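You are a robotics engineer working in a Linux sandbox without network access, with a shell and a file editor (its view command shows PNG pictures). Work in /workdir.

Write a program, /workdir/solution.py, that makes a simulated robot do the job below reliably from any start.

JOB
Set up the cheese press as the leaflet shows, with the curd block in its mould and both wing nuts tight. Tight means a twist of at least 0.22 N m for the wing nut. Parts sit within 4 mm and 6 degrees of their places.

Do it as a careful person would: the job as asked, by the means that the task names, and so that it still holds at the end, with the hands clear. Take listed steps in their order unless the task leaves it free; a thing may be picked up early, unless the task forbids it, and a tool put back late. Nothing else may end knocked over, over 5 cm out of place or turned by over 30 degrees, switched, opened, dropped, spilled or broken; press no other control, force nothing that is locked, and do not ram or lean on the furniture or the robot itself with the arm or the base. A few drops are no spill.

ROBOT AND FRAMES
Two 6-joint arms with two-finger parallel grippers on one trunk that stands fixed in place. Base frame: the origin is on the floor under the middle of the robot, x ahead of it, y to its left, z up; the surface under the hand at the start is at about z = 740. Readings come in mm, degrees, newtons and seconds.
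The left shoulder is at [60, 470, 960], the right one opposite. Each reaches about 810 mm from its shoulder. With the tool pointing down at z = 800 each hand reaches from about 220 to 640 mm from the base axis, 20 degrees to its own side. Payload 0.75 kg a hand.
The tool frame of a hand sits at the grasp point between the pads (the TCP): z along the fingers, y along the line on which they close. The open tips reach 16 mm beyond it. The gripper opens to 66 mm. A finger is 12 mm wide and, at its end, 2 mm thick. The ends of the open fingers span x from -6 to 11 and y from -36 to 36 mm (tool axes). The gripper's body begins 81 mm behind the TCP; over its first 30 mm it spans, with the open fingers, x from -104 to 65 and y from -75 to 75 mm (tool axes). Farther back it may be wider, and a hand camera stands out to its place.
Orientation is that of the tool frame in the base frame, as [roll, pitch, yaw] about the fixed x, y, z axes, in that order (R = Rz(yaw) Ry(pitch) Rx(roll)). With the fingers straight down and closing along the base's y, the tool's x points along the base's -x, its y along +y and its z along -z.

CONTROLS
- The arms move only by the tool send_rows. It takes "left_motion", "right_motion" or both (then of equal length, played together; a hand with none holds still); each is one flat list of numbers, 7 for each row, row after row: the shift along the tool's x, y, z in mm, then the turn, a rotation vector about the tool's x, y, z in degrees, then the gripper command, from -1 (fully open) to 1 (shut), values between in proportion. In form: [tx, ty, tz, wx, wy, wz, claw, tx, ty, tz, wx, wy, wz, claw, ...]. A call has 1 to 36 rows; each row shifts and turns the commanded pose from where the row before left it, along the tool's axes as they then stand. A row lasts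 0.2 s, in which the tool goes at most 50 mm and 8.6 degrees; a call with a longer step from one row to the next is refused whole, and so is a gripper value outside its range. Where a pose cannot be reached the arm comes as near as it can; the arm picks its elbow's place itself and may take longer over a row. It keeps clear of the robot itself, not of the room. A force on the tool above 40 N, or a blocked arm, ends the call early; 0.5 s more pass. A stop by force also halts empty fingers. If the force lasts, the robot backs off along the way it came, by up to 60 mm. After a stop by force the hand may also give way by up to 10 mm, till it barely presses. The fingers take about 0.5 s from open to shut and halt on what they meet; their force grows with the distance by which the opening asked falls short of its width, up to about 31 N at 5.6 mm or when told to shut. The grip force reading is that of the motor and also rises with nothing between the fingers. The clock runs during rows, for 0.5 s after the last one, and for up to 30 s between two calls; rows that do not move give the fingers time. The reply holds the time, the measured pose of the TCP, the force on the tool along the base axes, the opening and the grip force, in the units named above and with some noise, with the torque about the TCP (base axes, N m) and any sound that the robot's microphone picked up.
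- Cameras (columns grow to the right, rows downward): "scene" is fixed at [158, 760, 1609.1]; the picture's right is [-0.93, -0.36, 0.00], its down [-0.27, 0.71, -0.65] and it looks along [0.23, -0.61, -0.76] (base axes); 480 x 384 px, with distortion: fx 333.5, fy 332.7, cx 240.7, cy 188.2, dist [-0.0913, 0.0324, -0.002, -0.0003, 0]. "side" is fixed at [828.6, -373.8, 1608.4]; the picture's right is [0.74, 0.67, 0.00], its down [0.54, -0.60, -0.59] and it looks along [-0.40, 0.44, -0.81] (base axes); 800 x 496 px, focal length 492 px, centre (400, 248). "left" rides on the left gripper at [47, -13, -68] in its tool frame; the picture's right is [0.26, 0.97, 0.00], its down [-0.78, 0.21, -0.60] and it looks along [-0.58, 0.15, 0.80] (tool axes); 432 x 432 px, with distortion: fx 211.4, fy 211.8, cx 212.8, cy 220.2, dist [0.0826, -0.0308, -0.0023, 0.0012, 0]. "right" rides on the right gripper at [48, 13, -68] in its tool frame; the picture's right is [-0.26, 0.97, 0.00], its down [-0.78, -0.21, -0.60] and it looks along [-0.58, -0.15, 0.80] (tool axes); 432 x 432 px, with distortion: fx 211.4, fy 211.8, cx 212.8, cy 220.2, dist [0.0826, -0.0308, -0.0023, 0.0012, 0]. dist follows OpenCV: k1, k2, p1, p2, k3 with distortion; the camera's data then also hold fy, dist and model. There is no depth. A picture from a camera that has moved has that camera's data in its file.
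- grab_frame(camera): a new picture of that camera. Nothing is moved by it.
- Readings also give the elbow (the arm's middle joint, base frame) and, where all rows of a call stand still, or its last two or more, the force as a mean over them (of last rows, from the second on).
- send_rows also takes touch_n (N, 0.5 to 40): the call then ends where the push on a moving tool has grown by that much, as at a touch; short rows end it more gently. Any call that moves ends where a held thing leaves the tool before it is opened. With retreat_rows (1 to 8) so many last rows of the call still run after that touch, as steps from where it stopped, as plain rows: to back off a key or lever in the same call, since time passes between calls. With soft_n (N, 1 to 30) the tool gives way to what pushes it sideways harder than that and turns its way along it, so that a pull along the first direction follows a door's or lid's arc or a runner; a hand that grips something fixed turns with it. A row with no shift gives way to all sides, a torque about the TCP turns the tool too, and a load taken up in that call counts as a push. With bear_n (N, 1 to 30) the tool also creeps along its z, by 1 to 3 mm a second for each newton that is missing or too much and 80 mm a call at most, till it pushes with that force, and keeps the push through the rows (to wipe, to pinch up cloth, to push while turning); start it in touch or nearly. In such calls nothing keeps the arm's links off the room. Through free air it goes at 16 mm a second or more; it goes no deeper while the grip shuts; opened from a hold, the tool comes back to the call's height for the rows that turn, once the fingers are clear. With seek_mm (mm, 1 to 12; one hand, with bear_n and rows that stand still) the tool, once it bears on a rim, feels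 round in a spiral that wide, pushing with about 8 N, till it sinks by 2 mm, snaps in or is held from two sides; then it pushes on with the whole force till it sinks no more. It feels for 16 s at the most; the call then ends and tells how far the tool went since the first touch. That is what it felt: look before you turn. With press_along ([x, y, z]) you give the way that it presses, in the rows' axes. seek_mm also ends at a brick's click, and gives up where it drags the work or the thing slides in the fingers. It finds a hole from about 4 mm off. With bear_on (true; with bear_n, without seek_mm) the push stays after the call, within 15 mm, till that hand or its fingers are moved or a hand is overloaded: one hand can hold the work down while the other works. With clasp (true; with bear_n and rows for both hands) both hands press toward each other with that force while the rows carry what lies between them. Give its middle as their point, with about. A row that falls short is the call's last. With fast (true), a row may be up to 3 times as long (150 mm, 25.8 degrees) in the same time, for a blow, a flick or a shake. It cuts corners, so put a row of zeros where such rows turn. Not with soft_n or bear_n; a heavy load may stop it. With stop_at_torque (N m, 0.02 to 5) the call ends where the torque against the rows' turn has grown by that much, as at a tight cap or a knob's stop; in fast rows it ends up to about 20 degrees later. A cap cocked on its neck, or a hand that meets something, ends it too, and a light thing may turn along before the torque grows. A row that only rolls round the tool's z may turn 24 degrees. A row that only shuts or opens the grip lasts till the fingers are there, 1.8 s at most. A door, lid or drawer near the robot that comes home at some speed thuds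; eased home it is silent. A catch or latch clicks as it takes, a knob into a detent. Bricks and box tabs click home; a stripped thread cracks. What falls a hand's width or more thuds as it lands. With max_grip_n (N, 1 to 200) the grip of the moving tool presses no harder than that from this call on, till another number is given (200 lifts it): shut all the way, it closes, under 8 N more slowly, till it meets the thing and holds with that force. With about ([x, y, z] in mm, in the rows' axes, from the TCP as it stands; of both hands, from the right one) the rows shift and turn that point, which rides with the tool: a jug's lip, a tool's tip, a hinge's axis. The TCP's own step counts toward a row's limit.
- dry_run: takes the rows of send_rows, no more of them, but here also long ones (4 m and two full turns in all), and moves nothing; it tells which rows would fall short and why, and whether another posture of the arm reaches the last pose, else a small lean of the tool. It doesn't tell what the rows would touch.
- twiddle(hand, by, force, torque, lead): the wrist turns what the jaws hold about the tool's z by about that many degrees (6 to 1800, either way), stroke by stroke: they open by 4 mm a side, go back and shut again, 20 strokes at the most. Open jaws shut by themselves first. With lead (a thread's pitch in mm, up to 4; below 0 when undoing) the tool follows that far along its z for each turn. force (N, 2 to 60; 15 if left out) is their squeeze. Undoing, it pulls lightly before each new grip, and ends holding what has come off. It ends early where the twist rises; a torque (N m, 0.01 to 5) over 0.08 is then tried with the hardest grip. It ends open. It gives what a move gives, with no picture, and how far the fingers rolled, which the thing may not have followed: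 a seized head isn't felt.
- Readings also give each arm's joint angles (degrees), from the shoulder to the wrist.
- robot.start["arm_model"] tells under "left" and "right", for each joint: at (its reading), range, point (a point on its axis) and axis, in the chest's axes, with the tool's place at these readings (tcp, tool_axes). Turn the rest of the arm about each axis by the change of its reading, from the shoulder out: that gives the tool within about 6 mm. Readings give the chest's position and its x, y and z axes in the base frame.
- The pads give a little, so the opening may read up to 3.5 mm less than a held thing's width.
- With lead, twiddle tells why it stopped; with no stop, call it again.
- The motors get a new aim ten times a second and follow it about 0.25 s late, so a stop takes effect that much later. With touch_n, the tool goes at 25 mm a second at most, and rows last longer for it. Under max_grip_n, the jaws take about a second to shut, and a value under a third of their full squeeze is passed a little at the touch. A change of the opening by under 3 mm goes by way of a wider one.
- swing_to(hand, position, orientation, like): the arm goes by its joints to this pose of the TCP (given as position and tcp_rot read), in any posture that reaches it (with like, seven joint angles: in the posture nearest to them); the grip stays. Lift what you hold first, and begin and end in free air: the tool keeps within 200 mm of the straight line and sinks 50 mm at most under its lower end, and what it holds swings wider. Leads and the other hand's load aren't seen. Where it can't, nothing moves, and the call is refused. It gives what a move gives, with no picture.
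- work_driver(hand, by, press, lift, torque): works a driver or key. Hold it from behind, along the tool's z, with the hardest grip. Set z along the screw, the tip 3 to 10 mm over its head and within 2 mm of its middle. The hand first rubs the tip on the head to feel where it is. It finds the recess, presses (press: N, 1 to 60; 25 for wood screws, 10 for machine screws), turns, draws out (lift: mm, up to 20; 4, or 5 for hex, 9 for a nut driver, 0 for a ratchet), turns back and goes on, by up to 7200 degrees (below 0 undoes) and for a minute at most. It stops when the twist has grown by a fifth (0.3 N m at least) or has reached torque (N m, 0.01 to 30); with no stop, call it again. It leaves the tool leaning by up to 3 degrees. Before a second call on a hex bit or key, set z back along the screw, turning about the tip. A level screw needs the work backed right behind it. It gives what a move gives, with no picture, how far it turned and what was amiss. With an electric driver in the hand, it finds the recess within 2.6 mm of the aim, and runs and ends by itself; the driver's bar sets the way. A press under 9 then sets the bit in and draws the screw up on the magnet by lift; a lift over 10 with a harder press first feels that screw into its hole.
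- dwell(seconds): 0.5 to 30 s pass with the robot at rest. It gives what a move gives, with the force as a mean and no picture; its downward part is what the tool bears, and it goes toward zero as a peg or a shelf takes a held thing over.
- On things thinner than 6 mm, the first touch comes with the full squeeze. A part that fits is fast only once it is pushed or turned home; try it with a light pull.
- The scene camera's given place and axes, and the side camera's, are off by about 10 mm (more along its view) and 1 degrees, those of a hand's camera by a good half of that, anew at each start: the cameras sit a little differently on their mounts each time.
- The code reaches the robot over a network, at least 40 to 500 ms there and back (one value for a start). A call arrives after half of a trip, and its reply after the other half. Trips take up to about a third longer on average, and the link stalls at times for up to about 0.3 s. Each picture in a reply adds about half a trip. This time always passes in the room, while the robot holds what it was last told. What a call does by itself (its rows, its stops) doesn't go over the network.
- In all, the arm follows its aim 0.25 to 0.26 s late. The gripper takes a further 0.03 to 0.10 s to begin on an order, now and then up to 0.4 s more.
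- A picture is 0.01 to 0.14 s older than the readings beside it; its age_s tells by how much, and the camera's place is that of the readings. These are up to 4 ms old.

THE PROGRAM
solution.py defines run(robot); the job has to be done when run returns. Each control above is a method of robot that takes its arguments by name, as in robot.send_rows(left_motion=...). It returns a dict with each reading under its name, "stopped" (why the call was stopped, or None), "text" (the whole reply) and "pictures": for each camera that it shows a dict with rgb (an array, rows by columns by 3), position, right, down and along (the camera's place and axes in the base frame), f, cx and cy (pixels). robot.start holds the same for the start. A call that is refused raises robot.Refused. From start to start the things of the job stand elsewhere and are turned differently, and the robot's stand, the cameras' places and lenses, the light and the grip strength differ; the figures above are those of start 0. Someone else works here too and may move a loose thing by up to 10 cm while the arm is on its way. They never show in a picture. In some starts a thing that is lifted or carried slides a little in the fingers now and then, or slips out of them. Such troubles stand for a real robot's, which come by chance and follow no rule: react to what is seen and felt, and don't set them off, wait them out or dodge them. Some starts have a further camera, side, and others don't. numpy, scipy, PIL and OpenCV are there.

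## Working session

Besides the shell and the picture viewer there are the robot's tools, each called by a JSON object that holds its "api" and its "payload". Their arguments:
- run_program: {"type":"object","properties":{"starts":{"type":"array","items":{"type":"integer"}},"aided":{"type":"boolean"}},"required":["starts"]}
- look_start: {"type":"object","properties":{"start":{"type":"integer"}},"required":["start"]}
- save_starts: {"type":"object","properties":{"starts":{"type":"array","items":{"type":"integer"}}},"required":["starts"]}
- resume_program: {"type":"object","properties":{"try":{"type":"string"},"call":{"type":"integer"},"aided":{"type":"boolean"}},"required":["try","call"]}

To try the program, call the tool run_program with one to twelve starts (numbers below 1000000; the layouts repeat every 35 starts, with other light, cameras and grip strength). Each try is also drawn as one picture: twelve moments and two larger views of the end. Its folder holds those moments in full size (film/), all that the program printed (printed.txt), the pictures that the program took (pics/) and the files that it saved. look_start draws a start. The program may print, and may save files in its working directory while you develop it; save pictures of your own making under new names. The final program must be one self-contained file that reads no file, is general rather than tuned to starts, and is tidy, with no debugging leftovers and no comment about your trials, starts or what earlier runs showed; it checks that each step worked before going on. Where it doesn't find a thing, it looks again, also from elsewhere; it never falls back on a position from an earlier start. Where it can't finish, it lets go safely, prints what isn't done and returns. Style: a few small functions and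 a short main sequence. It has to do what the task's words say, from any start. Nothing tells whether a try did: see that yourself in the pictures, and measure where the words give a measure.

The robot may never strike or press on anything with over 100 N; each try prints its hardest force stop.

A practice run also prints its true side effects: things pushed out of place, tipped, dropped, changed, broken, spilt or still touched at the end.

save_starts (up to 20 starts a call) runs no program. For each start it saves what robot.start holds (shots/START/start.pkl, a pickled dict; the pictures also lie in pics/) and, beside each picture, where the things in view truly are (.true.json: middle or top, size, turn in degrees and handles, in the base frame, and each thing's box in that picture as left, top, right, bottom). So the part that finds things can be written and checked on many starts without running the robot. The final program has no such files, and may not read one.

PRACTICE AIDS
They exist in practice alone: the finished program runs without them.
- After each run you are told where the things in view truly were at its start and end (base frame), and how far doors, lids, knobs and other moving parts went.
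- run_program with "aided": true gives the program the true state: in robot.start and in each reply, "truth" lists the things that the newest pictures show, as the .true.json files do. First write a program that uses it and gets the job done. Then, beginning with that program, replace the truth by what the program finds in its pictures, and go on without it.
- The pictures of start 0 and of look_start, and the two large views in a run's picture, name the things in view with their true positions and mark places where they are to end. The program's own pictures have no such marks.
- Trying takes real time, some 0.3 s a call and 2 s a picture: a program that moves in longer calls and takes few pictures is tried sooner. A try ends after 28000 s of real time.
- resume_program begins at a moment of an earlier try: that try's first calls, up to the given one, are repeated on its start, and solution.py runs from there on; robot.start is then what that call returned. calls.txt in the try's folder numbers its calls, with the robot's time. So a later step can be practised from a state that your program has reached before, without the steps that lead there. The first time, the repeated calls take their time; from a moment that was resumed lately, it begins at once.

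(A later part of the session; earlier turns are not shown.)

```bash
cd /workdir; cat src/g_work.py
```

```text
# ---------------------------------------------------------------- the work

LOOKOUTS = ((290, 450, 15, 0), (300, 220, 0, -10), (280, 40, -10, 0), (420, 60, -45, 10), (460, 200, 0, 0), (480, 400, -15, -10))
LATTICE = [np.array((x, y * side)) for side in (-1, 1) for y in (90, 270, 450) for x in (660, 490, 320)]
COUNTS = {kind: 1 + (kind in ("sleeve", "nut")) for kind in COLOURS}
NEAR, ASKEW, HELD = (6, 6, 0.7, 0.7, 0.7, 5), (3, 3, 3, 3, 3, 3), (3, 0.4, 3, 0.7, 5, 0.7)
STANDING, KNOWN = (3, 3, 2, 0.5, 0.5, 1.5), (0.4, 0.4, 0.4, 0.15, 0.15, 0.25)
SEATED, THREADED = (3, 3, 3, 2, 2, 2), (2, 2, 2, 0.3, 0.3, 40)
PITCH, TIGHT, FORK, PAD, IDLE = 1.25, 0.36, 26, 3.5, 52


class Bench:
    def __init__(self, robot):
        self.robot, self.parts = robot, []
        self.arms = [Arm(robot, side) for side in ("left", "right")]
        self.busy = self.arms[0]

    def use(self, arm):
        if arm is not self.busy:
            self.busy.park()
        self.busy = arm
        return arm

    def nearer(self, spot):
        return min(self.arms, key=lambda arm: norm(arm.shoulder[:2] - spot))

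    def loose(self, *kinds):
        return [part for part in self.parts if part.kind in kinds and part.seat is None]

    @property
    def base(self):
        return self.loose("base")[0]

    def is_stationed(self, tolerance):
        return min(norm(ends - rods(STATION), axis=1).max() for ends in permutations(rods(self.base.pose))) < tolerance

    def place(self, part, pose):
        """Notes where a part is; what is seated goes with the base."""
        part.pose = min((pose @ yaw for yaw in symmetries(part.kind)), key=lambda pose: norm(pose - part.pose))
        for other in self.parts:
            if other.seat is not None:
                other.pose = self.base.pose @ other.seat

    # ------------------------------------------------------------ looking

    def peer(self, spot, swing=0):
        """A picture of a spot on the table, from cruising height."""
        arm = self.use(self.nearer(spot))
        bearing, distance = arm.bearing(spot), norm(spot - arm.shoulder[:2])
        radius = np.clip(distance - 90, 260, 520)
        lean = np.clip((distance - radius - 90) / 6, -25, 15)
        arm.travel(arm.above(flat(*arm.shoulder[:2], bearing - swing / 4) @ shift(radius) @ turn("z", swing) @ downward(lean)))
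        return arm.look()

    def stoop(self, part):
        """Up to three pictures of a part from different sides, from as close as the hand can safely come."""
        middle, others, views = apply(part.pose, part.shape.middle), solids(self.parts) + [PLATFORM], []
        arm = self.use(self.nearer(middle[:2]))
        for swing in (0, 50, -50, 100, -100, 150, -150):
            for back, lean in product(np.arange(70, 230, 20) + part.shape.radius, (0, 15, -15, 30, 45)):
                tool = flat(*middle[:2], arm.bearing(middle) + swing, middle[2]) @ downward(lean) @ shift(15, 0, -back)
                eye = apply(inv(PLATFORM[1]) @ tool, arm.mount[:3, 3])
                if (len(views) < 3 and arm.slack(tool) > 5 and gap(hand(OPEN), tool, others) > 25
                        and not PLATFORM[0].hides([middle - (0, 0, TABLE)], eye)[0]):
                    arm.travel(tool)
                    views.append(arm.look())
                    break
        return views

    def refit(self, view, part, spread=NEAR):
        """Corrects a part's pose by a picture. False if it does not show where it should, None if that place is hidden."""
        pose = part.pose
        if spread != KNOWN and part.kind != "curd" and pose[2, 3] < TABLE + 6 and pose[2, 2] > 0.995:
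            pose = flat(*part.spot, heading(pose[:, 0]))
        elif spread != KNOWN and part.kind != "base" and pose[2, 2] < 0.995:
            spread = ASKEW
        spread = np.maximum(spread, {"curd": (0, 0, 4, 6, 6, 0), "nut": (0, 0, 0, 0, 0, 20)}.get(part.kind, 0))
        found = search(view, part.kind, pose, spread, solids(self.parts, part))
        if found.quality < 0.22 or found.share < 0.08:
            return False if found.share > 0.15 else None
        self.place(part, found.pose)
        return True

    def miss(self, part):
        """A part that does not show from close by is sought from above. If it is there after all, it is trusted next time."""
        if norm(part.spot - part.missed) > 5:
            part.missed = part.spot
            raise Mishap(f"the {part.kind} does not show where it was")

    def confirm(self, arm, part, spread=NEAR):
        """A close look before the hand goes down."""
        planned, part.doubtful = part.spot, True
        if not self.refit(arm.look(), part, spread):
            self.miss(part)
        if norm(part.spot - planned) > 12:
            raise Mishap(f"the {part.kind} has moved")

    def relocate(self, part):
        """Looks for a part where it was believed to be, and then all over the table. It may lie anyhow."""
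        if part.kind == "base":
            return self.relocate_base(part)
        known, last, best = [other for other in self.parts if other is not part], part.pose, (0.22, None)
        seats = [seat_on(self.base.pose, part.kind, side) for side in (1, -1)[:COUNTS[part.kind]]]
        spots = sorted(LATTICE, key=lambda spot: norm(spot - part.spot) + 200 * (self.nearer(spot) is not self.nearer(part.spot)))
        for spot in [part.spot] + spots:
            views = [self.peer(spot, swing) for swing in (40, 0, -40)]
            found = hunt(views, part, known, seats, [last] + [other.pose for other in find(views, part.kind, known)])
            if found[0][0] > max(best[0] - 0.05, 0.17):
                part.pose = found[0][1]
                best = max(best, hunt(views + self.stoop(part), part, known, seats, [pose for _, pose in found[:3]])[0], key=lambda pair: pair[0])
            if best[0] > (0.5 if part.failed or part.kind == "sleeve" else 0.38):
                break
        if best[1] is None:
            raise Stuck(f"the {part.kind} cannot be found")
        part.pose = best[1]
        part.pose = max(equivalents(part), key=lambda pose: round(pose[2, 2], 2))

    def relocate_base(self, base):
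        views = [self.peer(base.spot)]
        if self.refit(views[0], base, LEVEL):
            return
        known = [part for part in self.parts if part is not base and part.seat is None]
        for spot, swing in [(base.spot, 40), (base.spot, -40)] + [(spot, swing) for swing in (0, 35) for spot in LATTICE]:
            views.append(self.peer(spot, swing))
            for found in find(views[-2:], "base", known):
                return self.place(base, found.pose)
        raise Stuck("the base cannot be found")

    def inspect(self, arm, part):
        """Measures how the part lies in the hand, where it may have slid or swung, and returns the picture."""
        view, believed, spin = arm.look(), arm.pose @ inv(part.hold), 20 * (part.kind == "nut")
        pads, slides = arm.pose @ shift(3, 0, 8), np.arange(-3, part.shape.corners[:, 2].max() / 2.5 + 3, 3)
        starts = [shift(z=-slide) @ pads @ turn("y", swing) @ inv(pads) @ believed @ turn("z", yaw)
                  for slide, swing, yaw in product(slides, (0, 7, -7, 15, -15), {0, spin, -spin})]
        colour, freedom = (0, 80) if part.kind == "block" else (0.5, 200)
        found = max((view.fit(part.shape, start, np.add(HELD, (0, 0, 0, 0, 0, spin / 2))) for start in starts),
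                    key=lambda found: found.quality + colour * view.agreement(part.kind, found.pose)
                    - norm(untwist(inv(believed) @ found.pose)[:5]) / freedom)
        part.pose, part.hold = found.pose, inv(found.pose) @ arm.pose
        if found.quality < 0.3 or norm(untwist(inv(believed) @ found.pose)[3:5]) > 12:
            raise Mishap(f"the {part.kind} has shifted in the fingers")
        return view

    # ------------------------------------------------------------ handling

    def pick(self, part, way):
        """Takes a part as planned, after a close look."""
        arm, part.pose = self.use(way.arm), way.source
        arm.opening = way.opening
        arm.travel(way.source @ way.approach @ BACK)
        self.confirm(arm, part)
        tool = part.pose @ way.approach
        if arm.slack(tool) < 0:
            part.doubtful = False
            raise Mishap(f"the {part.kind} is too far for this grip")
        part.failed.append(way.width)
        arm.move(tool @ shift(z=-27))
        arm.trim(tool @ shift(z=-27), 1.5)
        arm.move(tool @ shift(z=-8), 6)
        if arm.sink(tool) > 4.5:
            raise Mishap(f"the fingers do not get round the {part.kind}")
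        arm.ease()
        if abs(arm.force[2]) < 5:
            arm.trim(tool, 2)
        hold = way.hold @ shift(*(inv(tool) @ arm.pose)[:3, 3] * (1, 0, 1))
        arm.grip(0, max_grip_n=12 if part.kind == "curd" else 200)
        width = min(way.width, FITS[part.kind].width)
        if not max(width - 3.5, 1.5) < arm.width < way.width + 3:
            arm.grip(way.opening)
            raise Mishap(f"the {part.kind} was not caught")
        part.hold, part.failed, arm.least_width = hold, [], max(width - 5, 1.5)
        arm.lift(30, 12)

    def carry(self, arm, part, goal):
        """Takes the tool to the goal low over the table, and higher where something is in the way."""
        others = solids(self.parts, part) + [PLATFORM]

        def clear(tool):
            pose = tool @ inv(part.hold)
            return (apply(pose, part.shape.corners)[:, 2].min() > TABLE + 25 and gap(hand(loosened(part.kind)), tool, others) > 16
                    and min(gap(part.shape, shift(z=-slide) @ pose, others) for slide in (0, 22)) > 16)

        change = arm.solve(goal) - arm.joints
        path = [arm.true_pose(arm.joints + k * change) for k in np.linspace(0, 1, 2 + int(max(abs(change) / (3, 5, 5, 8, 8, 8))))]
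        heights = [next((z for z in np.arange(tool[2, 3], CRUISE, 12) if clear(arm.above(tool, z))), CRUISE) for tool in path]
        path = [arm.above(tool, max(heights[max(i - 1, 0):i + 3])) for i, tool in enumerate(path)]
        arm.follow(line(arm.pose, path[0], 25) + path[1:] + line(path[-1], goal, 25))

    def let_go(self, arm, part):
        part.pose, part.hold, arm.least_width = arm.pose @ inv(part.hold), None, -math.inf
        arm.ease()
        opening = min(arm.width + 11, OPEN)
        arm.grip(opening, max_grip_n=200)
        if part.kind == "curd" and arm.width < opening - 3:  # the fingertips have met the mould's walls
            arm.grip(arm.width - 2)
            arm.lift(12, 4)
            arm.grip(opening)
        if abs(arm.pose[2, 1]) > 0.55:  # the part rests on the lower finger and has to slide off
            arm.grip(OPEN)
            tip = shift(*apply(arm.pose, (4, -33 * np.sign(arm.pose[2, 1]), 14.5)))
            swing = [tip @ righting(arm.pose, angle) @ inv(tip) @ arm.pose for angle in np.linspace(0, tilt(-arm.pose[:, 2]), 12)]
            arm.follow(takewhile(lambda tool: arm.slack(tool) > 0, swing), free=False)
        arm.lift(55)

    def put_down(self, arm, part, goal):
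        tool = goal @ landing(part.kind, part.hold)
        self.carry(arm, part, shift(z=30) @ tool)
        arm.sink(shift(z=-3) @ tool)
        self.let_go(arm, part)
        was_level, part.pose = tilt(part.pose[:, 2]) < 12, flat(*part.spot, heading(part.pose[:, 0]))
        part.doubtful = not (was_level and self.refit(arm.look(), part))

    def recover(self):
        """After a mishap: sets down what the hand still holds, and looks for whatever may have moved."""
        arm = self.busy
        for part in self.parts:
            if part.hold is not None and arm.least_width > -math.inf:
                arm.lift(40)
                held = Carry(0, arm, hold=part.hold, width=round(arm.width))
                way = plan_landing([held], part, held, solids(self.parts, part), [])
                if not way:
                    raise Stuck(f"there is no room for the {part.kind}")
                self.put_down(arm, part, way.goal)
            elif part.hold is not None:
                fallen = arm.pose @ inv(part.hold)
                part.pose, part.hold = flat(*fallen[:2, 3], heading(fallen[:, 0])), None
        if arm.opening < OPEN and any(part.doubtful for part in self.parts):
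            arm.lift(50)
            arm.grip(OPEN, max_grip_n=200)
        for part in self.parts:
            if part.doubtful:
                self.relocate(part)
                part.doubtful = False
                if part.kind in FITS and part.kind != "nut":
                    self.adopt(part)

    def adopt(self, part):
        """A part may have come to rest just where it belongs."""
        for side, pose, yaw in product((1, -1), equivalents(part), symmetries(part.kind)):
            seat = seat_on(self.base.pose, part.kind, side) @ yaw
            error = untwist(inv(seat) @ pose)
            if norm(error[:2]) < 4.5 and abs(error[2]) < 3.5 and norm(error[3:5]) < 4 and abs(error[5]) < 6 + 10 * (part.kind == "sleeve"):
                part.pose, part.seat = seat, inv(self.base.pose) @ seat
                return

    def insert(self, arm, part, seat):
        """Lowers the held part to its seat on the base. Where it does not go in, tries again a little to the side."""
        fit = FITS[part.kind]
        rise = fit.entry - fit.seat

        def tool(z, aside=(0, 0)):
            pose = shift(*aside, z) @ self.base.pose @ seat @ part.hold
            if arm.slack(pose) < -3:
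                raise Mishap(f"the {part.kind} cannot reach its seat in this grip")
            return pose

        def has_gone_in(depth):
            self.inspect(arm, part)
            error = untwist(inv(self.base.pose @ seat) @ part.pose)
            return error[2] < depth + 5 and norm(error[3:5]) < 4

        self.carry(arm, part, tool(rise + 40))
        self.base.doubtful, seen = True, [self.refit(self.inspect(arm, part), self.base, KNOWN)]
        aside, drift = np.zeros(2), turn("z", arm.bearing(self.base.spot))[:2, 0] * 0.8
        for attempt in range(6):
            arm.steer([arm.solve(tool(rise + 16))])
            seen.append(self.refit(self.inspect(arm, part), self.base, KNOWN))
            if False in seen and True not in seen:
                self.miss(self.base)
            arm.settle(tool(rise + (8 if part.kind == "curd" else 4), aside))
            depth = rise + 9 - tip_height(part.hold) if part.kind == "curd" else fit.drop - 1
            home = tool(depth, aside - drift)
            if self.start_thread(arm, part, home) if part.kind == "nut" else arm.wriggle(home) and has_gone_in(depth):
                if part.kind == "curd":
                    arm.trim(tool(depth), 0.7)
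                    if arm.pose[2, 3] < tool(depth - 3)[2, 3]:
                        arm.move(tool(depth + 1), 2, free=False)
                self.base.doubtful = False
                return
            aside = turn("z", 137 * attempt)[:2, 0] * (0.5 + 0.2 * attempt) + np.clip(18 * part.pose[:2, 2], -1.6, 1.6)
            arm.move(arm.above(arm.pose, tool(rise + 16)[2, 3] + 6), 6, free=False)
        raise Mishap(f"the {part.kind} does not go in")

    def is_seated(self, view, part, seat):
        self.refit(view, self.base, STANDING)
        goal, enclosed = self.base.pose @ seat, part.kind in ("curd", "block")
        found = sight(view, part.kind, goal, LEVEL if enclosed else SEATED, solids(self.parts, part))
        error = untwist(inv(goal) @ found.pose)
        return found.quality > 0.42 - 0.15 * enclosed and norm(error[:2]) < 5 and (enclosed or abs(error[2]) < 4.5)

    def start_thread(self, arm, nut, home):
        """Sets the nut on the rod's end and turns it under light pressure. True if it then holds against a pull."""
        arm.sink(home)
        start, nut.turned, nut.bears = upright(arm.pose @ inv(nut.hold)), 165 - arm.joints[5], False
        arm.follow([start @ turn("z", 1400 * k) @ shift(2.2 * math.sin(math.pi * min(1.5 * k, 1)), 0, -4 - k)
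                    @ turn("z", -(1400 + nut.turned) * k) @ nut.hold for k in np.linspace(0, 1, 45)[1:]], free=False)
        level = arm.pose
        for pull in range(2, 17, 2):
            arm.move(shift(z=pull) @ level, free=False)
            rise = arm.pose[2, 3] - level[2, 3]
            if rise > 6 or arm.force[2] < -7 and rise < pull - 2:
                break
        held = rise < 6 or arm.force[2] < -9
        if held:
            arm.move(shift(z=-1) @ level, free=False)
        return held

    def straddle(self, arm, nut, offset=0.0):
        """Sets the half-open fingers to both sides of the hub, between the wings, with a stroke of the wrist ahead."""
        def stance():
            pose = flat(*nut.spot, heading(nut.pose[:, 0]), self.base.pose[2, 3] + ROD_TOP + 9)
            return min((pose @ yaw @ downward() @ shift(-offset) for yaw in symmetries("nut")), key=lambda tool: abs(arm.solve(tool)[5] + 80))

        self.use(arm).grip(OPEN)
        if offset or not arm.aligned or norm((stance() - arm.pose)[:3, 3]) > 8:
            arm.travel(shift(z=35) @ stance())
            self.sight_nut(arm.look(), nut)
            arm.settle(stance(), 1)
        else:
            arm.roll(arm.solve(stance())[5] - arm.goal[5], pace=22)
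        arm.grip(FORK)
        if arm.width > FORK + 3:
            arm.grip(OPEN)
            arm.lift(35)
            raise Mishap("the fingers have met the nut's wings")

    def sight_nut(self, view, nut):
        found = search(view, "nut", nut.pose, THREADED, solids(self.parts, nut))
        if found.quality < 0.18:
            nut.seat, nut.doubtful = None, True
            raise Mishap("the nut is not on its rod")
        nut.pose = upright(found.pose)
        nut.seat = inv(self.base.pose) @ nut.pose

    def advance(self, nut, angle):
        """Notes how far the nut went with a stroke of that angle, the first part of which is idle."""
        angle = max(angle - IDLE, 0)
        nut.pose = nut.pose @ shift(z=-PITCH * angle / 360) @ turn("z", -angle)
        nut.seat, nut.turned = inv(self.base.pose) @ nut.pose, nut.turned + angle

    def tow(self, tow):
        """Pinches a rod and draws the base along."""
        arm, base = self.use(tow.arm), self.base
        arm.opening = 40
        arm.travel(shift(z=85) @ tow.tools[0])
        self.confirm(arm, base)
        slip = min(rods(base.pose) - rods(tow.track[0])[0], key=norm)
        tools = [shift(*slip * k) @ tool for k, tool in zip(np.linspace(1, 0, len(tow.tools)), tow.tools)]
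        arm.settle(tools[0], 1.5)
        arm.grip(0)
        lead = np.zeros(3)
        for tool in tools[1:] + tools[-1:] * 2:
            if not 4 < arm.width < 11 or arm.slack(shift(*lead) @ tool) < 0 or not arm.follow([shift(*lead) @ tool], free=False):
                break
            lead += 0.6 * (tool[:3, 3] - arm.pose[:3, 3])
            lead *= min(1, 70 / (norm(lead) + 1e-9))
        arm.ease()
        self.place(base, tow.track[np.argmin([norm(tool[:3, 3] - arm.pose[:3, 3]) for tool in tools])])
        arm.grip(40)
        arm.lift(85)

    def push(self, part):
        """Slides a part that no grip can take with the shut fingers."""
        arm, start, end = plan_push(self.arms, part, solids(self.parts, part))
        if not arm:
            raise Stuck(f"the {part.kind} is out of reach")
        self.use(arm).opening = OPEN
        arm.travel(arm.above(start, start[2, 3] + 100))
        self.confirm(arm, part)
        arm.grip(0)
        arm.move(shift(z=45) @ start)
        level = shift(z=max(arm.sink(start) - 4, 0))
        arm.follow(line(level @ start, level @ end, 8), free=False)
        part.pose, part.failed = shift(*(end - start)[:2, 3] * 0.6) @ part.pose, [0] * (part.failed.count(0) + 1)
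        arm.ease()

    def move_aside(self, part, side=1, taboo=()):
        """Sets a part down in a free place from where it can be seated. False if no hand can take it."""
        taker = plan_taker(self.arms, part, self.base.pose if self.is_stationed(25) else STATION, side)
        way = plan_shift(self.arms, part, taker, solids(self.parts, part), [(SHAPES["base"], STATION), *taboo])
        if way:
            self.pick(part, way)
            self.put_down(way.arm, part, way.goal)
        return bool(way)

    def make_accessible(self, part, side):
        """Moves the part to a handier place, or else takes off a mould that it is caught in, or moves a neighbour, or pushes the part."""
        if np.count_nonzero(part.failed) < 3 and self.move_aside(part, side):
            return
        mould = self.seated("mould")
        if part.kind == "curd" and mould and norm(apply(inv(mould.pose) @ part.pose, part.shape.middle) - mould.shape.middle) < 12:
            mould.seat = None
            self.move_aside(mould)
            return
        neighbours = [other for other in self.loose(*FITS) if other is not part and gap(part.shape, part.pose, solids([other])) < 45]
        crowded = next(pickups(self.arms, part, solids(set(self.parts) - {part, *neighbours})), None)
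        if np.count_nonzero(part.failed) > 2 or not (crowded and any(map(self.move_aside, neighbours))):
            self.push(part)

    # ------------------------------------------------------------ steps, each true once it is done

    def survey(self):
        """Finds the parts, and with their help the arms' joint offsets."""
        views = []
        self.arms[1].park()
        for arm, (x, y, yaw, lean) in product(self.arms, LOOKOUTS):
            self.use(arm).travel(flat(x, y * arm.sign, yaw * arm.sign, CRUISE + 5) @ downward(lean))
            views.append(arm.look())
        for kinds, spread in ((("leaflet", "base", "bar", "mould", "board", "grid", "block"), ROUGH), (COUNTS, LEVEL)):
            self.parts = []
            for kind in kinds:
                self.parts += find(views, kind, self.parts, COUNTS[kind], spread)
            calibrate(self.arms, self.parts)
            for view in views:
                view.pose = view.arm.true_pose(view.joints) @ view.arm.mount
        for kind in ("base", "bar", "mould", "block", "curd", "sleeve", "nut"):
            while len(self.loose(kind)) < COUNTS[kind]:
                self.parts.append(Part(kind, flat(560, 300 if kind in ("mould", "curd") else -300, 0)))
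                self.relocate(self.parts[-1])
        return True

    def uncover_grid(self):
        """Takes the curd off the grid, where it may lie and even hide it."""
        curd = self.loose("curd")[0]
        if not self.loose("grid"):
            self.parts.append(Part("grid", flat(*curd.spot, heading(curd.pose[:, 0]))))
        grid = self.loose("grid")[0]
        if gap(curd.shape, curd.pose, solids([grid])) > 4:
            return True
        if not self.move_aside(curd):
            self.push(curd)
        grid.doubtful = True

    def fetch_base(self):
        """Brings the base to where the hands can stand upright over both rods."""
        if self.is_stationed(13):
            return True
        tow, track, blocking = plan_tows(self.arms, self.base, [part for part in self.parts if part is not self.base and part.seat is None])
        if not any(self.move_aside(part, taboo=track) for part in blocking):
            self.tow(tow)
            for part in blocking:
                part.doubtful = True

    def seated(self, kind, side=0):
        return next((part for part in self.parts if part.kind == kind and part.seat is not None
                     and side * (part.spot - self.base.spot)[1] >= 0), None)

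    def install(self, kind, side=0):
        if self.seated(kind, side):
            return True
        if not self.is_stationed(25) and not self.fetch_base():
            return False
        if kind == "curd" and not self.seated("mould"):
            self.install("mould")
            return False
        for stray in self.loose(*FITS.keys() - {kind}):
            if bottoms(stray.shape, stray.pose) > 25 and norm(stray.spot - self.base.spot) < 120:
                return self.make_accessible(stray, 1)
        seat = seat_on(self.base.pose, kind, side)
        ways = [(plan_seating(self.arms, part, seat, solids(self.parts, part)), part) for part in self.loose(kind)]
        way, part = min(ways, key=lambda pair: (pair[1].pose[2, 3] < TABLE + 25, pair[0].cost if pair[0] else 100 + norm(pair[1].spot - seat[:2, 3])))
        if not way or part.failed and way.cost > 8:
            return self.make_accessible(part, side)
        arm, seat = way.arm, inv(self.base.pose) @ way.goal
        self.use(arm).opening = OPEN
        arm.travel(shift(z=FITS[kind].entry - FITS[kind].seat + 40) @ way.goal @ way.hold)
        self.confirm(arm, self.base, STANDING)
        self.base.doubtful = False
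        self.pick(part, way)
        self.insert(arm, part, seat)
        if kind == "nut":
            seat, part.arm = inv(self.base.pose) @ upright(arm.pose @ inv(part.hold)), arm
        self.let_go(arm, part)
        if kind == "nut" or self.is_seated(arm.look(), part, seat):
            part.seat, part.pose, part.doubtful = seat, self.base.pose @ seat, False

    def run_down(self, side, angle=math.inf):
        """Spins a nut on by its wings until it has made that angle or begins to bear."""
        if not self.install("nut", side):
            return False
        nut = self.seated("nut", side)
        while nut.turned < angle and not nut.bears:
            if nut.turned > 3600:
                nut.seat, nut.doubtful = None, True
                raise Mishap("the nut turns without going down")
            self.straddle(nut.arm, nut)
            self.advance(nut, nut.arm.roll(165 - nut.arm.joints[5], pace=16 if nut.turned < 1600 else 5, stop_at_torque=0.13))
            nut.bears = nut.arm.stopped and nut.turned > 1400
        nut.arm.grip(OPEN)
        return True

    def tighten(self, side):
        """Pushes both wings round in small steps until the twist is well above the mark."""
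        if not self.run_down(side):
            return False
        nut = self.seated("nut", side)
        arm = nut.arm
        self.straddle(arm, nut, PAD)
        start, wrist, angle = arm.true_pose(arm.goal) @ shift(PAD), arm.joints[5], 25
        while arm.joints[5] < 160 and arm.torque[2] < TIGHT and norm(apply(arm.pose, (PAD, 0, 0))[:2] - nut.spot) < 6:
            angle += 3 if angle > IDLE - 15 else 6
            arm.follow([start @ turn("z", angle) @ shift(-PAD)], free=False)
        tight = arm.torque[2] >= TIGHT and angle > IDLE - 25
        self.advance(nut, arm.joints[5] - wrist)
        arm.roll(-15)
        arm.grip(OPEN)
        arm.lift(40)
        return tight

    def persist(self, step, *arguments):
        mishaps = []
        for _ in range(20):
            try:
                self.recover()
                if step(*arguments):
                    return
            except Mishap as mishap:
                mishaps.append(str(mishap))
                if mishaps.count(str(mishap)) > 5:
                    raise Stuck(mishap) from None
                print(f"Trying again: {mishap}.")
        raise Stuck("it went wrong too often")

    def withdraw(self):
        """Sets down what is held and takes the hands clear."""
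        for part in self.parts:
            part.doubtful = False
        for action in (self.recover, lambda: self.busy.grip(OPEN, max_grip_n=200), self.busy.park):
            with suppress(Exception):
                action()


def run(robot):
    bench = Bench(robot)
    steps = [("find the parts", bench.survey), ("uncover the grid", bench.uncover_grid), ("place the base", bench.fetch_base)]
    steps += [(f"fit the {kind}", bench.install, kind) for kind in ("grid", "mould", "curd", "block", "bar")]
    steps += [("fit the right sleeve", bench.install, "sleeve", -1), ("fit the left sleeve", bench.install, "sleeve", 1),
              ("screw on the right nut", bench.run_down, -1, 1900), ("screw on the left nut", bench.run_down, 1),
              ("tighten the left nut", bench.tighten, 1), ("tighten the right nut", bench.tighten, -1),
              ("check the left nut", bench.tighten, 1), ("check the right nut", bench.tighten, -1)]
    try:
        while steps:
            bench.persist(*steps[0][1:])
            steps.pop(0)
        print("The press is set up.")
    except Exception as reason:
        print(f"Gave up: {reason}. Not done: {', '.join(step[0] for step in steps)}.")
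    finally:
        bench.withdraw()
```

```bash
cd /workdir; cat src/a_geometry.py src/b_shapes.py src/c_view.py
```

```text
"""Sets up the cheese press: grid, mould, curd, press block, cross bar, sleeves and wing nuts."""
import math
from collections import namedtuple
from contextlib import suppress
from functools import lru_cache
from itertools import islice, permutations, product, takewhile

import cv2
import numpy as np
from numpy.linalg import inv, norm
from scipy.spatial import ConvexHull
from scipy.spatial.transform import Rotation

TABLE = 740.0


# ---------------------------------------------------------------- poses (4 x 4, mm and degrees)

def shift(x=0.0, y=0.0, z=0.0):
    pose = np.eye(4)
    pose[:3, 3] = x, y, z
    return pose


def turn(axis, angle):
    i, j = {"x": (1, 2), "y": (2, 0), "z": (0, 1)}[axis]
    pose = np.eye(4)
    pose[i, i] = pose[j, j] = math.cos(math.radians(angle))
    pose[j, i] = math.sin(math.radians(angle))
    pose[i, j] = -pose[j, i]
    return pose


def frame(position, axes):
    pose = shift(*position)
    pose[:3, :3] = axes
    return pose


def twist(step):
    """The pose given by a shift and a rotation vector."""
    return frame(step[:3], cv2.Rodrigues(np.radians(step[3:]))[0])


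def untwist(pose):
    return np.r_[pose[:3, 3], Rotation.from_matrix(pose[:3, :3]).as_rotvec(degrees=True)]


def apply(pose, points):
    return np.asarray(points) @ pose[:3, :3].T + pose[:3, 3]


def flat(x, y, yaw, z=TABLE):
    return shift(x, y, z) @ turn("z", yaw)


def upright(pose):
    return flat(*pose[:2, 3], heading(pose[:, 0]), pose[2, 3])


def heading(vector):
    return math.degrees(math.atan2(vector[1], vector[0]))


def tilt(axis):
    """Degrees between an axis and the vertical."""
    return math.degrees(math.atan2(norm(axis[:2]), axis[2]))


def line(start, end, pace=40.0):
    """Poses from `start` straight to `end`, at most `pace` mm apart."""
    change = untwist(inv(start) @ end)
    count = math.ceil(max(norm(change[:3]) / pace, norm(change[3:]) / 7, 0.01))
    return [start @ twist(change * (i + 1) / count) for i in range(count)]


def righting(tool, angle):
    """The turn by an angle that brings the fingers nearer to pointing down."""
    axis = np.cross(tool[:3, 2], (0, 0, -1))
    return twist(np.r_[0, 0, 0, axis * angle / (norm(axis) + 1e-9)])


def downward(lean=0.0):
    """Tool axes for fingers that point down, and by `lean` along x."""
    return turn("y", 180 - lean)


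# ---------------------------------------------------------------- shapes

def prism(outline, low, high):
    return np.array([(x, y, z) for x, y in outline for z in (low, high)], float)


def box(length, width, low, high, x=0.0, y=0.0):
    return prism([(x + a * length / 2, y + b * width / 2) for a in (1, -1) for b in (1, -1)], low, high)


def slab(profile, thickness):
    return np.array([(x, y, z) for x, z in profile for y in (thickness / 2, -thickness / 2)], float)


def ring(diameter, z, x=0.0, y=0.0, sides=16):
    angles = np.arange(sides) * 2 * np.pi / sides
    return np.c_[x + diameter / 2 * np.cos(angles), y + diameter / 2 * np.sin(angles), np.full(sides, z)]


def cylinder(diameter, low, high, x=0.0, sides=16):
    return prism(ring(diameter, 0, x, 0, sides)[:, :2], low, high)


def mirrored(solid, *signs):
    return [np.array(solid, float) * (a, b, 1) for a, b in signs]


class Shape:
    """Convex solids, sampled along their edges and along closed lines drawn on their tops."""

    def __init__(self, solids, lines=(), step=2.0):
        hulls = [ConvexHull(solid) for solid in solids]
        planes = [np.unique(hull.equations.round(6), axis=0) for hull in hulls]
        self.planes = np.array([np.resize(p, (max(map(len, planes)), 4)) for p in planes])
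        self.solids = solids
        self.corners = np.vstack(solids)
        self.radius, self.middle = norm(self.corners, axis=1).max(), np.array((0, 0, self.corners[:, 2].max() / 2))
        whole = ConvexHull(self.corners)
        self.faces, self.areas = whole.equations[:, :3], norm(np.cross(*np.diff(whole.points[whole.simplices], axis=1).transpose(1, 0, 2)), axis=1)
        edges = [(a, b, (0, 0, 1), (0, 0, -1)) for line in lines for a, b in zip(line, np.roll(line, 1, 0))]
        for hull in hulls:
            normals = hull.equations[:, :3]
            edges += [(*hull.points[np.intersect1d(face, hull.simplices[j])], normals[i], normals[j])
                      for i, face in enumerate(hull.simplices) for j in hull.neighbors[i]
                      if j > i and normals[i] @ normals[j] < 0.9999]
        samples = []
        for a, b, left, right in edges:
            count = max(1, round(norm(b - a) / step))
            samples += [(a + (b - a) * (i + 0.5) / count, (b - a) / norm(b - a), left, right) for i in range(count)]
        self.points, self.tangents, self.left, self.right = np.array(samples, float).transpose(1, 0, 2)
        _, sparse = np.unique((self.points / 7).round(), axis=0, return_index=True)
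        self.probes = np.r_[self.points[sparse], self.corners]

    def keep(self, chosen):
        self.points, self.tangents, self.left, self.right = (
            values[chosen] for values in (self.points, self.tangents, self.left, self.right))

    def heights(self, points):
        """How far each point lies outside each plane of each solid."""
        return self.planes[..., :3] @ np.transpose(points) + self.planes[..., 3:]

    def distances(self, points):
        return self.heights(points).max(1).min(0)

    def hides(self, points, eye, margin=-0.15):
        far, near = self.heights(points) - margin, self.heights([eye]) - margin
        crossing = far / np.where(far == near, 1e-9, far - near)
        entered, left = np.where(far > 0, crossing, 0).max(1), np.where(near > 0, crossing, 1).min(1)
        return (~((far > 0) & (near > 0)).any(1) & (entered < left)).any(0)

    def outline(self, eye):
        """Indices of the edge points that show from `eye`."""
        left, right = [((eye - self.points) * side).sum(1) > 0 for side in (self.left, self.right)]
        sharp = (self.left * self.right).sum(1) < 0.8
        index = np.flatnonzero((left ^ right) | (left & right & sharp))
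        return index[~self.hides(self.points[index], eye)]


ENDS, SIDES = ((1, 1), (-1, 1)), ((1, 1), (1, -1))
CORNERS = ((1, 1), (1, -1), (-1, 1), (-1, -1))
ROD, ROD_TOP = 88.0, 175.0
GUIDE = ((0, 33.5), (3.7, 33.5), (3.7, 51.8), (0.7, 56.8), (0, 56.8))
WING = ((8, 2.7), (20.6, 9.3), (23, 17.3), (19.9, 23.4), (12.4, 21.4), (8, 12.5))
SHAPES = {
    "base": Shape([box(247.6, 147.8, 3.6, 32), box(143.7, 103.3, 32, 34.3)]
                  + mirrored(cylinder(7.8, 32, ROD_TOP, ROD), *ENDS)
                  + mirrored(cylinder(14.7, 32, 38.8, ROD, 6), *ENDS)
                  + mirrored([(x, 34.4 - d, z) for d, z in GUIDE for x in (34, 57)], *CORNERS)
                  + mirrored([(57 - d, y, z) for d, z in GUIDE for y in (15.8, 34.4)], *CORNERS), step=3),
    "grid": Shape([box(104, 58, 0, 12)], [ring(4.8, 12, 13.4 * i, 17.1 * j, 6) for i in range(-3, 4) for j in (-1, 0, 1)]),
    "mould": Shape(mirrored(box(104, 3.3, 0, 50, 0, 27.35), *SIDES) + mirrored(box(3.3, 51.4, 0, 50, 50.35), *ENDS)),
    "curd": Shape([np.r_[box(90, 44, 0, 40), box(92, 44, 1, 39), box(90, 46, 1, 39)]]),
    "block": Shape([box(94, 48, 0, 12.6), box(62.6, 22.1, 12.6, 40)]),
    "bar": Shape([box(220, 36, 0, 18)], [ring(10, 18, ROD), ring(10, 18, -ROD)]),
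    "sleeve": Shape([cylinder(21.1, 0, 20, sides=24)], [ring(9.5, 20)], step=1.5),
    "nut": Shape([apply(turn("z", 11.25), cylinder(18, 0, 11.4))] + mirrored(slab(WING, 4), *ENDS), [ring(8.4, 11.4)], step=1.5),
    "board": Shape([box(140, 90, 0, 12)], step=3),
    "leaflet": Shape([[(x, y + d, z) for x in (210, -210) for y, z in ((-96, 2), (39, 265)) for d in (0, 2)]], step=8),
}
FINGER = ((-0.8, 0, 14.5), (8.8, 0, 14.5), (-0.8, 2.5, 14.5), (8.8, 2.5, 14.5),
          (-34.6, 9.2, -81), (-34.6, 42, -81), (28.5, 42.4, -81), (20, 9.2, -81))


def fingers(width):
    return mirrored(np.add(FINGER, (0, width / 2 - 0.5, 0)), *SIDES)


@lru_cache(None)
def hand(width):
    """The fingers at an opening, with the gripper's rail, the wrist, the block on one side and the camera on the other."""
    knuckle = [(x, y + width / 2, -42) for x in (-27, 27) for y in (4, 22)]
    return Shape([np.r_[finger, wide] for finger, wide in zip(fingers(width), mirrored(knuckle, *SIDES))]
                 + [box(58, 150, -105, -76, -4), box(76, 70, -240, -105)]
                 + [slab(((-100, -90), (-108, -118), (-64, -137), (-35, -128), (-35, -110), (-72, -90)), 48),
                    slab(((25, -80), (54, -69), (65, -82), (51, -94), (25, -90)), 50)], step=5)

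# ---------------------------------------------------------------- pictures

def camera_pose(picture):
    axes = np.c_[picture["right"], picture["down"], picture["along"]]
    return frame(picture["position"], Rotation.from_matrix(axes).as_matrix())


def sample(image, pixels):
    return cv2.remap(image, pixels.astype(np.float32), None, cv2.INTER_LINEAR, borderMode=cv2.BORDER_REPLICATE)


class View:
    """A hand camera's picture. `pose` is where the camera truly was; `blind` covers the fingers and the rim."""

    def __init__(self, picture):
        self.rgb = picture["rgb"]
        self.pose = np.eye(4)
        self.focal = np.array([picture["f"], picture.get("fy", picture["f"])])
        self.centre = np.array([picture["cx"], picture["cy"]])
        self.dist = np.array(picture.get("dist", np.zeros(5)), float)
        self.smooth = cv2.GaussianBlur(self.rgb.astype(np.float32), (0, 0), 0.7)
        red, green, blue = (self.smooth / 130).transpose(2, 0, 1)
        self.features = np.dstack([(red + green + blue) * 0.23, (red - green) * 2.5, (red + green - 2 * blue) * 0.75])
        self.blind = np.zeros(red.shape, np.float32)
        self.tints = None

    def rays(self, pixels):
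        matrix = np.r_[np.c_[np.diag(self.focal), self.centre], [[0, 0, 1]]]
        ideal = cv2.undistortPoints(np.array(pixels, float).reshape(-1, 1, 2), matrix, self.dist)[:, 0]
        return np.c_[ideal, np.ones(len(ideal))] @ self.pose[:3, :3].T

    def ground(self, pixels, z):
        rays = self.rays(pixels)
        return self.pose[:3, 3] + rays * (z - self.pose[2, 3]) / np.minimum(rays[:, 2:], -0.05)

    def project(self, points):
        local = apply(inv(self.pose), points)
        x, y = [local[..., i] / np.maximum(local[..., 2], 1) for i in (0, 1)]
        k1, k2, p1, p2, k3 = self.dist
        r = np.minimum(x * x + y * y, 3)
        gain = 1 + r * (k1 + r * (k2 + r * k3))
        return np.stack([x * gain + 2 * p1 * x * y + p2 * (r + 2 * x * x),
                         y * gain + 2 * p2 * x * y + p1 * (r + 2 * y * y)], -1) * self.focal + self.centre

    def cover(self, shape, pose):
        """Marks what the shape hides, and the picture's rim, as blind."""
        rows, columns = self.blind.shape
        grid = np.mgrid[:rows:2, :columns:2][::-1].reshape(2, -1).T + 0.5
        eye = self.pose[:3, 3]
        hidden = shape.hides(apply(inv(pose), eye + 300 * self.rays(grid)), apply(inv(pose), eye), 1.0)
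        self.blind = cv2.resize(hidden.reshape(-1, (columns + 1) // 2).astype(np.float32), (columns, rows))
        self.blind[:2] = self.blind[-2:] = self.blind[:, :2] = self.blind[:, -2:] = 1

    def outline(self, shape, pose, others=()):
        """Visible edge points of a shape, their pixels and normals, and the share of the outline that they make up."""
        eye = self.pose[:3, 3]
        index = shape.outline(apply(inv(pose), eye))
        points = apply(pose, shape.points[index])
        pixels = self.project(points)
        along = self.project(points + 0.1 * shape.tangents[index] @ pose[:3, :3].T) - pixels
        normals = along[:, ::-1] * (1, -1) / (norm(along, axis=1, keepdims=True) + 1e-9)
        seen = sample(self.blind, np.r_[pixels, [self.centre]][None])[0, :-1] < 0.1
        for other, place in others:
            seen &= ~other.hides(apply(inv(place), points), apply(inv(place), eye), 0.3)
        return shape.points[index[seen]], pixels[seen], normals[seen], seen.sum() / max(len(seen), 1)

    def edges(self, pixels, normals, span):
        """Offset and weight of the likeliest edge along each normal."""
        offsets = np.arange(-span - 1, span + 1.01, 0.5)
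        line = pixels[:, None] + offsets[:, None] * normals[:, None]
        colours = cv2.remap(self.features, line.astype(np.float32), None, cv2.INTER_CUBIC, borderMode=cv2.BORDER_REPLICATE)
        slope = norm(colours[:, 2:] - colours[:, :-2], axis=2)
        before, here, after, offsets = slope[:, :-2], slope[:, 1:-1], slope[:, 2:], offsets[2:-2]
        peaks = (here >= after) & (here > before) & (sample(self.blind, line)[:, 2:-2] < 0.1)
        score = peaks * np.sqrt(here) * np.exp(-(offsets / span) ** 2)
        best = np.arange(len(score)), score.argmax(1)
        a, b, c = before[best], here[best], after[best]
        fine = 0.25 * np.clip((a - c) / np.minimum(a - 2 * b + c, -1e-6), -1, 1)
        return offsets[best[1]] + fine, np.clip(b / 0.12, 0, 1) ** 2 * peaks[best]

    def fit(self, shape, pose, spread, others=(), prior=None, spans=(6, 4, 3, 2, 2)):
        """Pulls a pose onto the picture's edges, within `spread` (mm and degrees, own axes) of the prior."""
        prior = pose if prior is None else prior
        stiffness = np.diag(np.array(spread, float) ** -2)
        for span in spans:
            points, pixels, normals, share = self.outline(shape, pose, others)
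            if len(points) < 12:
                return Sighting(pose, 0.0, 0.0, stiffness * 0)
            offsets, weights = self.edges(pixels, normals, span)
            goals = pixels + offsets[:, None] * normals
            nudged = np.array([points] + [apply(twist(step), points) for step in np.eye(6) * 0.01])
            for _ in range(3):
                errors = ((goals - self.project(apply(pose, nudged))) * normals).sum(2)
                slopes = (errors[0] - errors[1:]) * 100
                weighted = slopes * weights / (1 + (4 * errors[0] / span) ** 2) / (span / 2) ** 2
                information = weighted @ slopes.T
                pull = weighted @ errors[0] - stiffness @ untwist(inv(prior) @ pose)
                pose = pose @ twist(np.linalg.solve(information + stiffness, pull))
        return Sighting(pose, np.mean(weights * (abs(errors[0]) < 1)), share, information)

    def mask(self, kind):
        """Where the picture has the colours of this kind of part, judged against the table's colour."""
        if self.tints is None:
            red, green, blue = np.log(self.smooth + 8).transpose(2, 0, 1)
            tints = np.array([red - green, green - blue, green])
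            table = (abs(tints[0] - 0.07) < 0.1) & (abs(tints[1] - 0.45) < 0.2) & (self.blind == 0)
            self.tints = tints - np.median(tints[:, table | ~table.any()], axis=1)[:, None, None]
        hits = np.any([colour(*self.tints) for colour in COLOURS[kind]], axis=0)
        return (hits & (self.blind == 0)).astype(np.uint8)

    def silhouette(self, shape, pose):
        image = np.zeros(self.blind.shape, np.uint8)
        for solid in shape.solids:
            pixels = np.clip(self.project(apply(pose, solid)), -2000, 2000)
            cv2.fillConvexPoly(image, cv2.convexHull((pixels * 4).round().astype(np.int32)), 1, shift=2)
        return image

    def agreement(self, kind, pose, others=()):
        """The share of the part's silhouette that has its colour, less the share just around it."""
        clear, mask = self.blind == 0, self.mask(kind)
        inside = self.silhouette(SHAPES[kind], pose)
        around = cv2.dilate(inside, np.ones((9, 9))) > cv2.dilate(inside, np.ones((3, 3)))
        for other, place in others:
            clear &= (self.silhouette(other, place) == 0) | (inside & mask > 0)
        inside = cv2.erode(inside, np.ones((2, 2))) > 0
        return mask[inside & clear].sum() / ((inside & clear).sum() + 1) - mask[around & clear].sum() / ((around & clear).sum() + 1)

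    def guesses(self, kind, z, taken, count):
        """Level poses at which the part best fills a patch of its colour, away from the `taken` pixels."""
        shape, mask = SHAPES[kind], self.mask(kind)
        grain = max(shape.radius / 20, 1.5)
        scale = self.focal[0] / (self.pose[2, 3] - z)
        pitch = max(round(grain * scale * 0.8), 2)
        patches = np.zeros_like(mask)
        for contour in cv2.findContours(mask & ~taken, cv2.RETR_EXTERNAL, cv2.CHAIN_APPROX_SIMPLE)[0]:
            if 0.03 < cv2.contourArea(contour) / (shape.radius * scale) ** 2 < (12 if shape.radius < 40 else np.inf):
                cv2.fillConvexPoly(patches, cv2.convexHull(contour), 1)
        seeds = np.argwhere(patches[::pitch, ::pitch])[:, ::-1] * pitch
        usable = np.flatnonzero(shape.points[:, 2] < (32.1 if kind == "base" else np.inf))
        usable = usable[abs(shape.points[usable, :2]).max(1) > (73 if kind == "base" else 0)]
        index = usable[np.linspace(0, len(usable) - 1, 60).astype(int)]
        spots = self.ground(np.r_[seeds, [self.centre]], z + shape.points[index, 2].mean())[:-1] * (1, 1, 0) + (0, 0, z)
        spots = spots[(spots[:, 0] > 200) & (spots[:, 0] < 860) & (abs(spots[:, 1]) < 650)][:20000]
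        if not len(spots):
            return []
        outward = shape.left[index] + shape.right[index]
        outward *= grain / (norm(outward, axis=1, keepdims=True) + 1e-9)
        probes = np.r_[shape.points[index] - 0.5 * outward, shape.points[index] + 1.5 * outward]
        signs = cv2.GaussianBlur((2.0 * mask - 1).astype(np.float32) * (1 - self.blind), (0, 0), pitch * 0.5)
        yaws = {"sleeve": [0], "leaflet": range(-120, -59, 4)}.get(kind, range(0, 180, 9))
        scores = np.array([sample(signs, self.project(spots[:, None] + apply(turn("z", yaw), probes)))
                           @ np.repeat([1 / 60, -0.6 / 60], 60) for yaw in yaws])
        poses = []
        while len(poses) < count and scores.max() > 0.2:
            i, j = np.unravel_index(scores.argmax(), scores.shape)
            poses.append(shift(*spots[j]) @ turn("z", yaws[i]))
            scores[:, norm(spots - spots[j], axis=1) < max(shape.radius / 3, 18)] = 0
        return poses


def red(a, b, light):
    return a > 0.35


def blue(a, b, light):
    return (a < -0.17) & (b < -0.48)


def brass(a, b, light):
    return (b + 1.5 * a > 0.3) & (b > 0.08)


def wood(a, b, light):
    return (a - 0.15 * b > 0.07) & (a < 0.35) & (abs(b) < 0.22)


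def white(a, b, light):
    return (b < -0.17) & (abs(a + 0.05) < 0.12) & (light > -0.55)


def grey(a, b, light):
    return (b + 0.3 * light < -0.3) & (abs(a + 0.05) < 0.15) & (light < -0.35)


COLOURS = {"leaflet": [white], "base": [wood, white], "bar": [red], "board": [wood], "mould": [white],
           "curd": [white], "grid": [blue], "block": [wood], "nut": [brass], "sleeve": [grey]}
Sighting = namedtuple("Sighting", "pose quality share information")


def find_mount(picture, nominal, width):
    """The camera's true pose in the tool frame, from where the open fingers show."""
    view, tips = View(picture), Shape(fingers(width), step=1.5)
    view.pose, eye = nominal, nominal[:3, 3]
    points, pixels, normals, _ = view.outline(tips, np.eye(4))
    outward = [~tips.hides(eye + 300 * view.rays(pixels + side * normals), eye, 0) for side in (2, -2)]
    rim = (outward[0] ^ outward[1]) & (points[:, 2] > -24)
    points, normals = points[rim], (normals * np.where(outward[0], 2, -2)[:, None])[rim]
    moves = np.mgrid[-14:15, -14:15, -18:19:2].reshape(3, -1).T @ nominal[:3, :3].T
    light = cv2.GaussianBlur(np.log(view.smooth.max(2) + 20), (0, 0), 2)
    pixels = view.project(points + moves[:, None])
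    move = moves[(sample(light, pixels + normals) - sample(light, pixels - normals)).mean(1).argmax()]
    tips.keep(np.isin(tips.points, points).all(1))
    return inv(view.fit(tips, shift(*move), (5, 5, 5, 0.1, 0.1, 0.1)).pose) @ nominal
```

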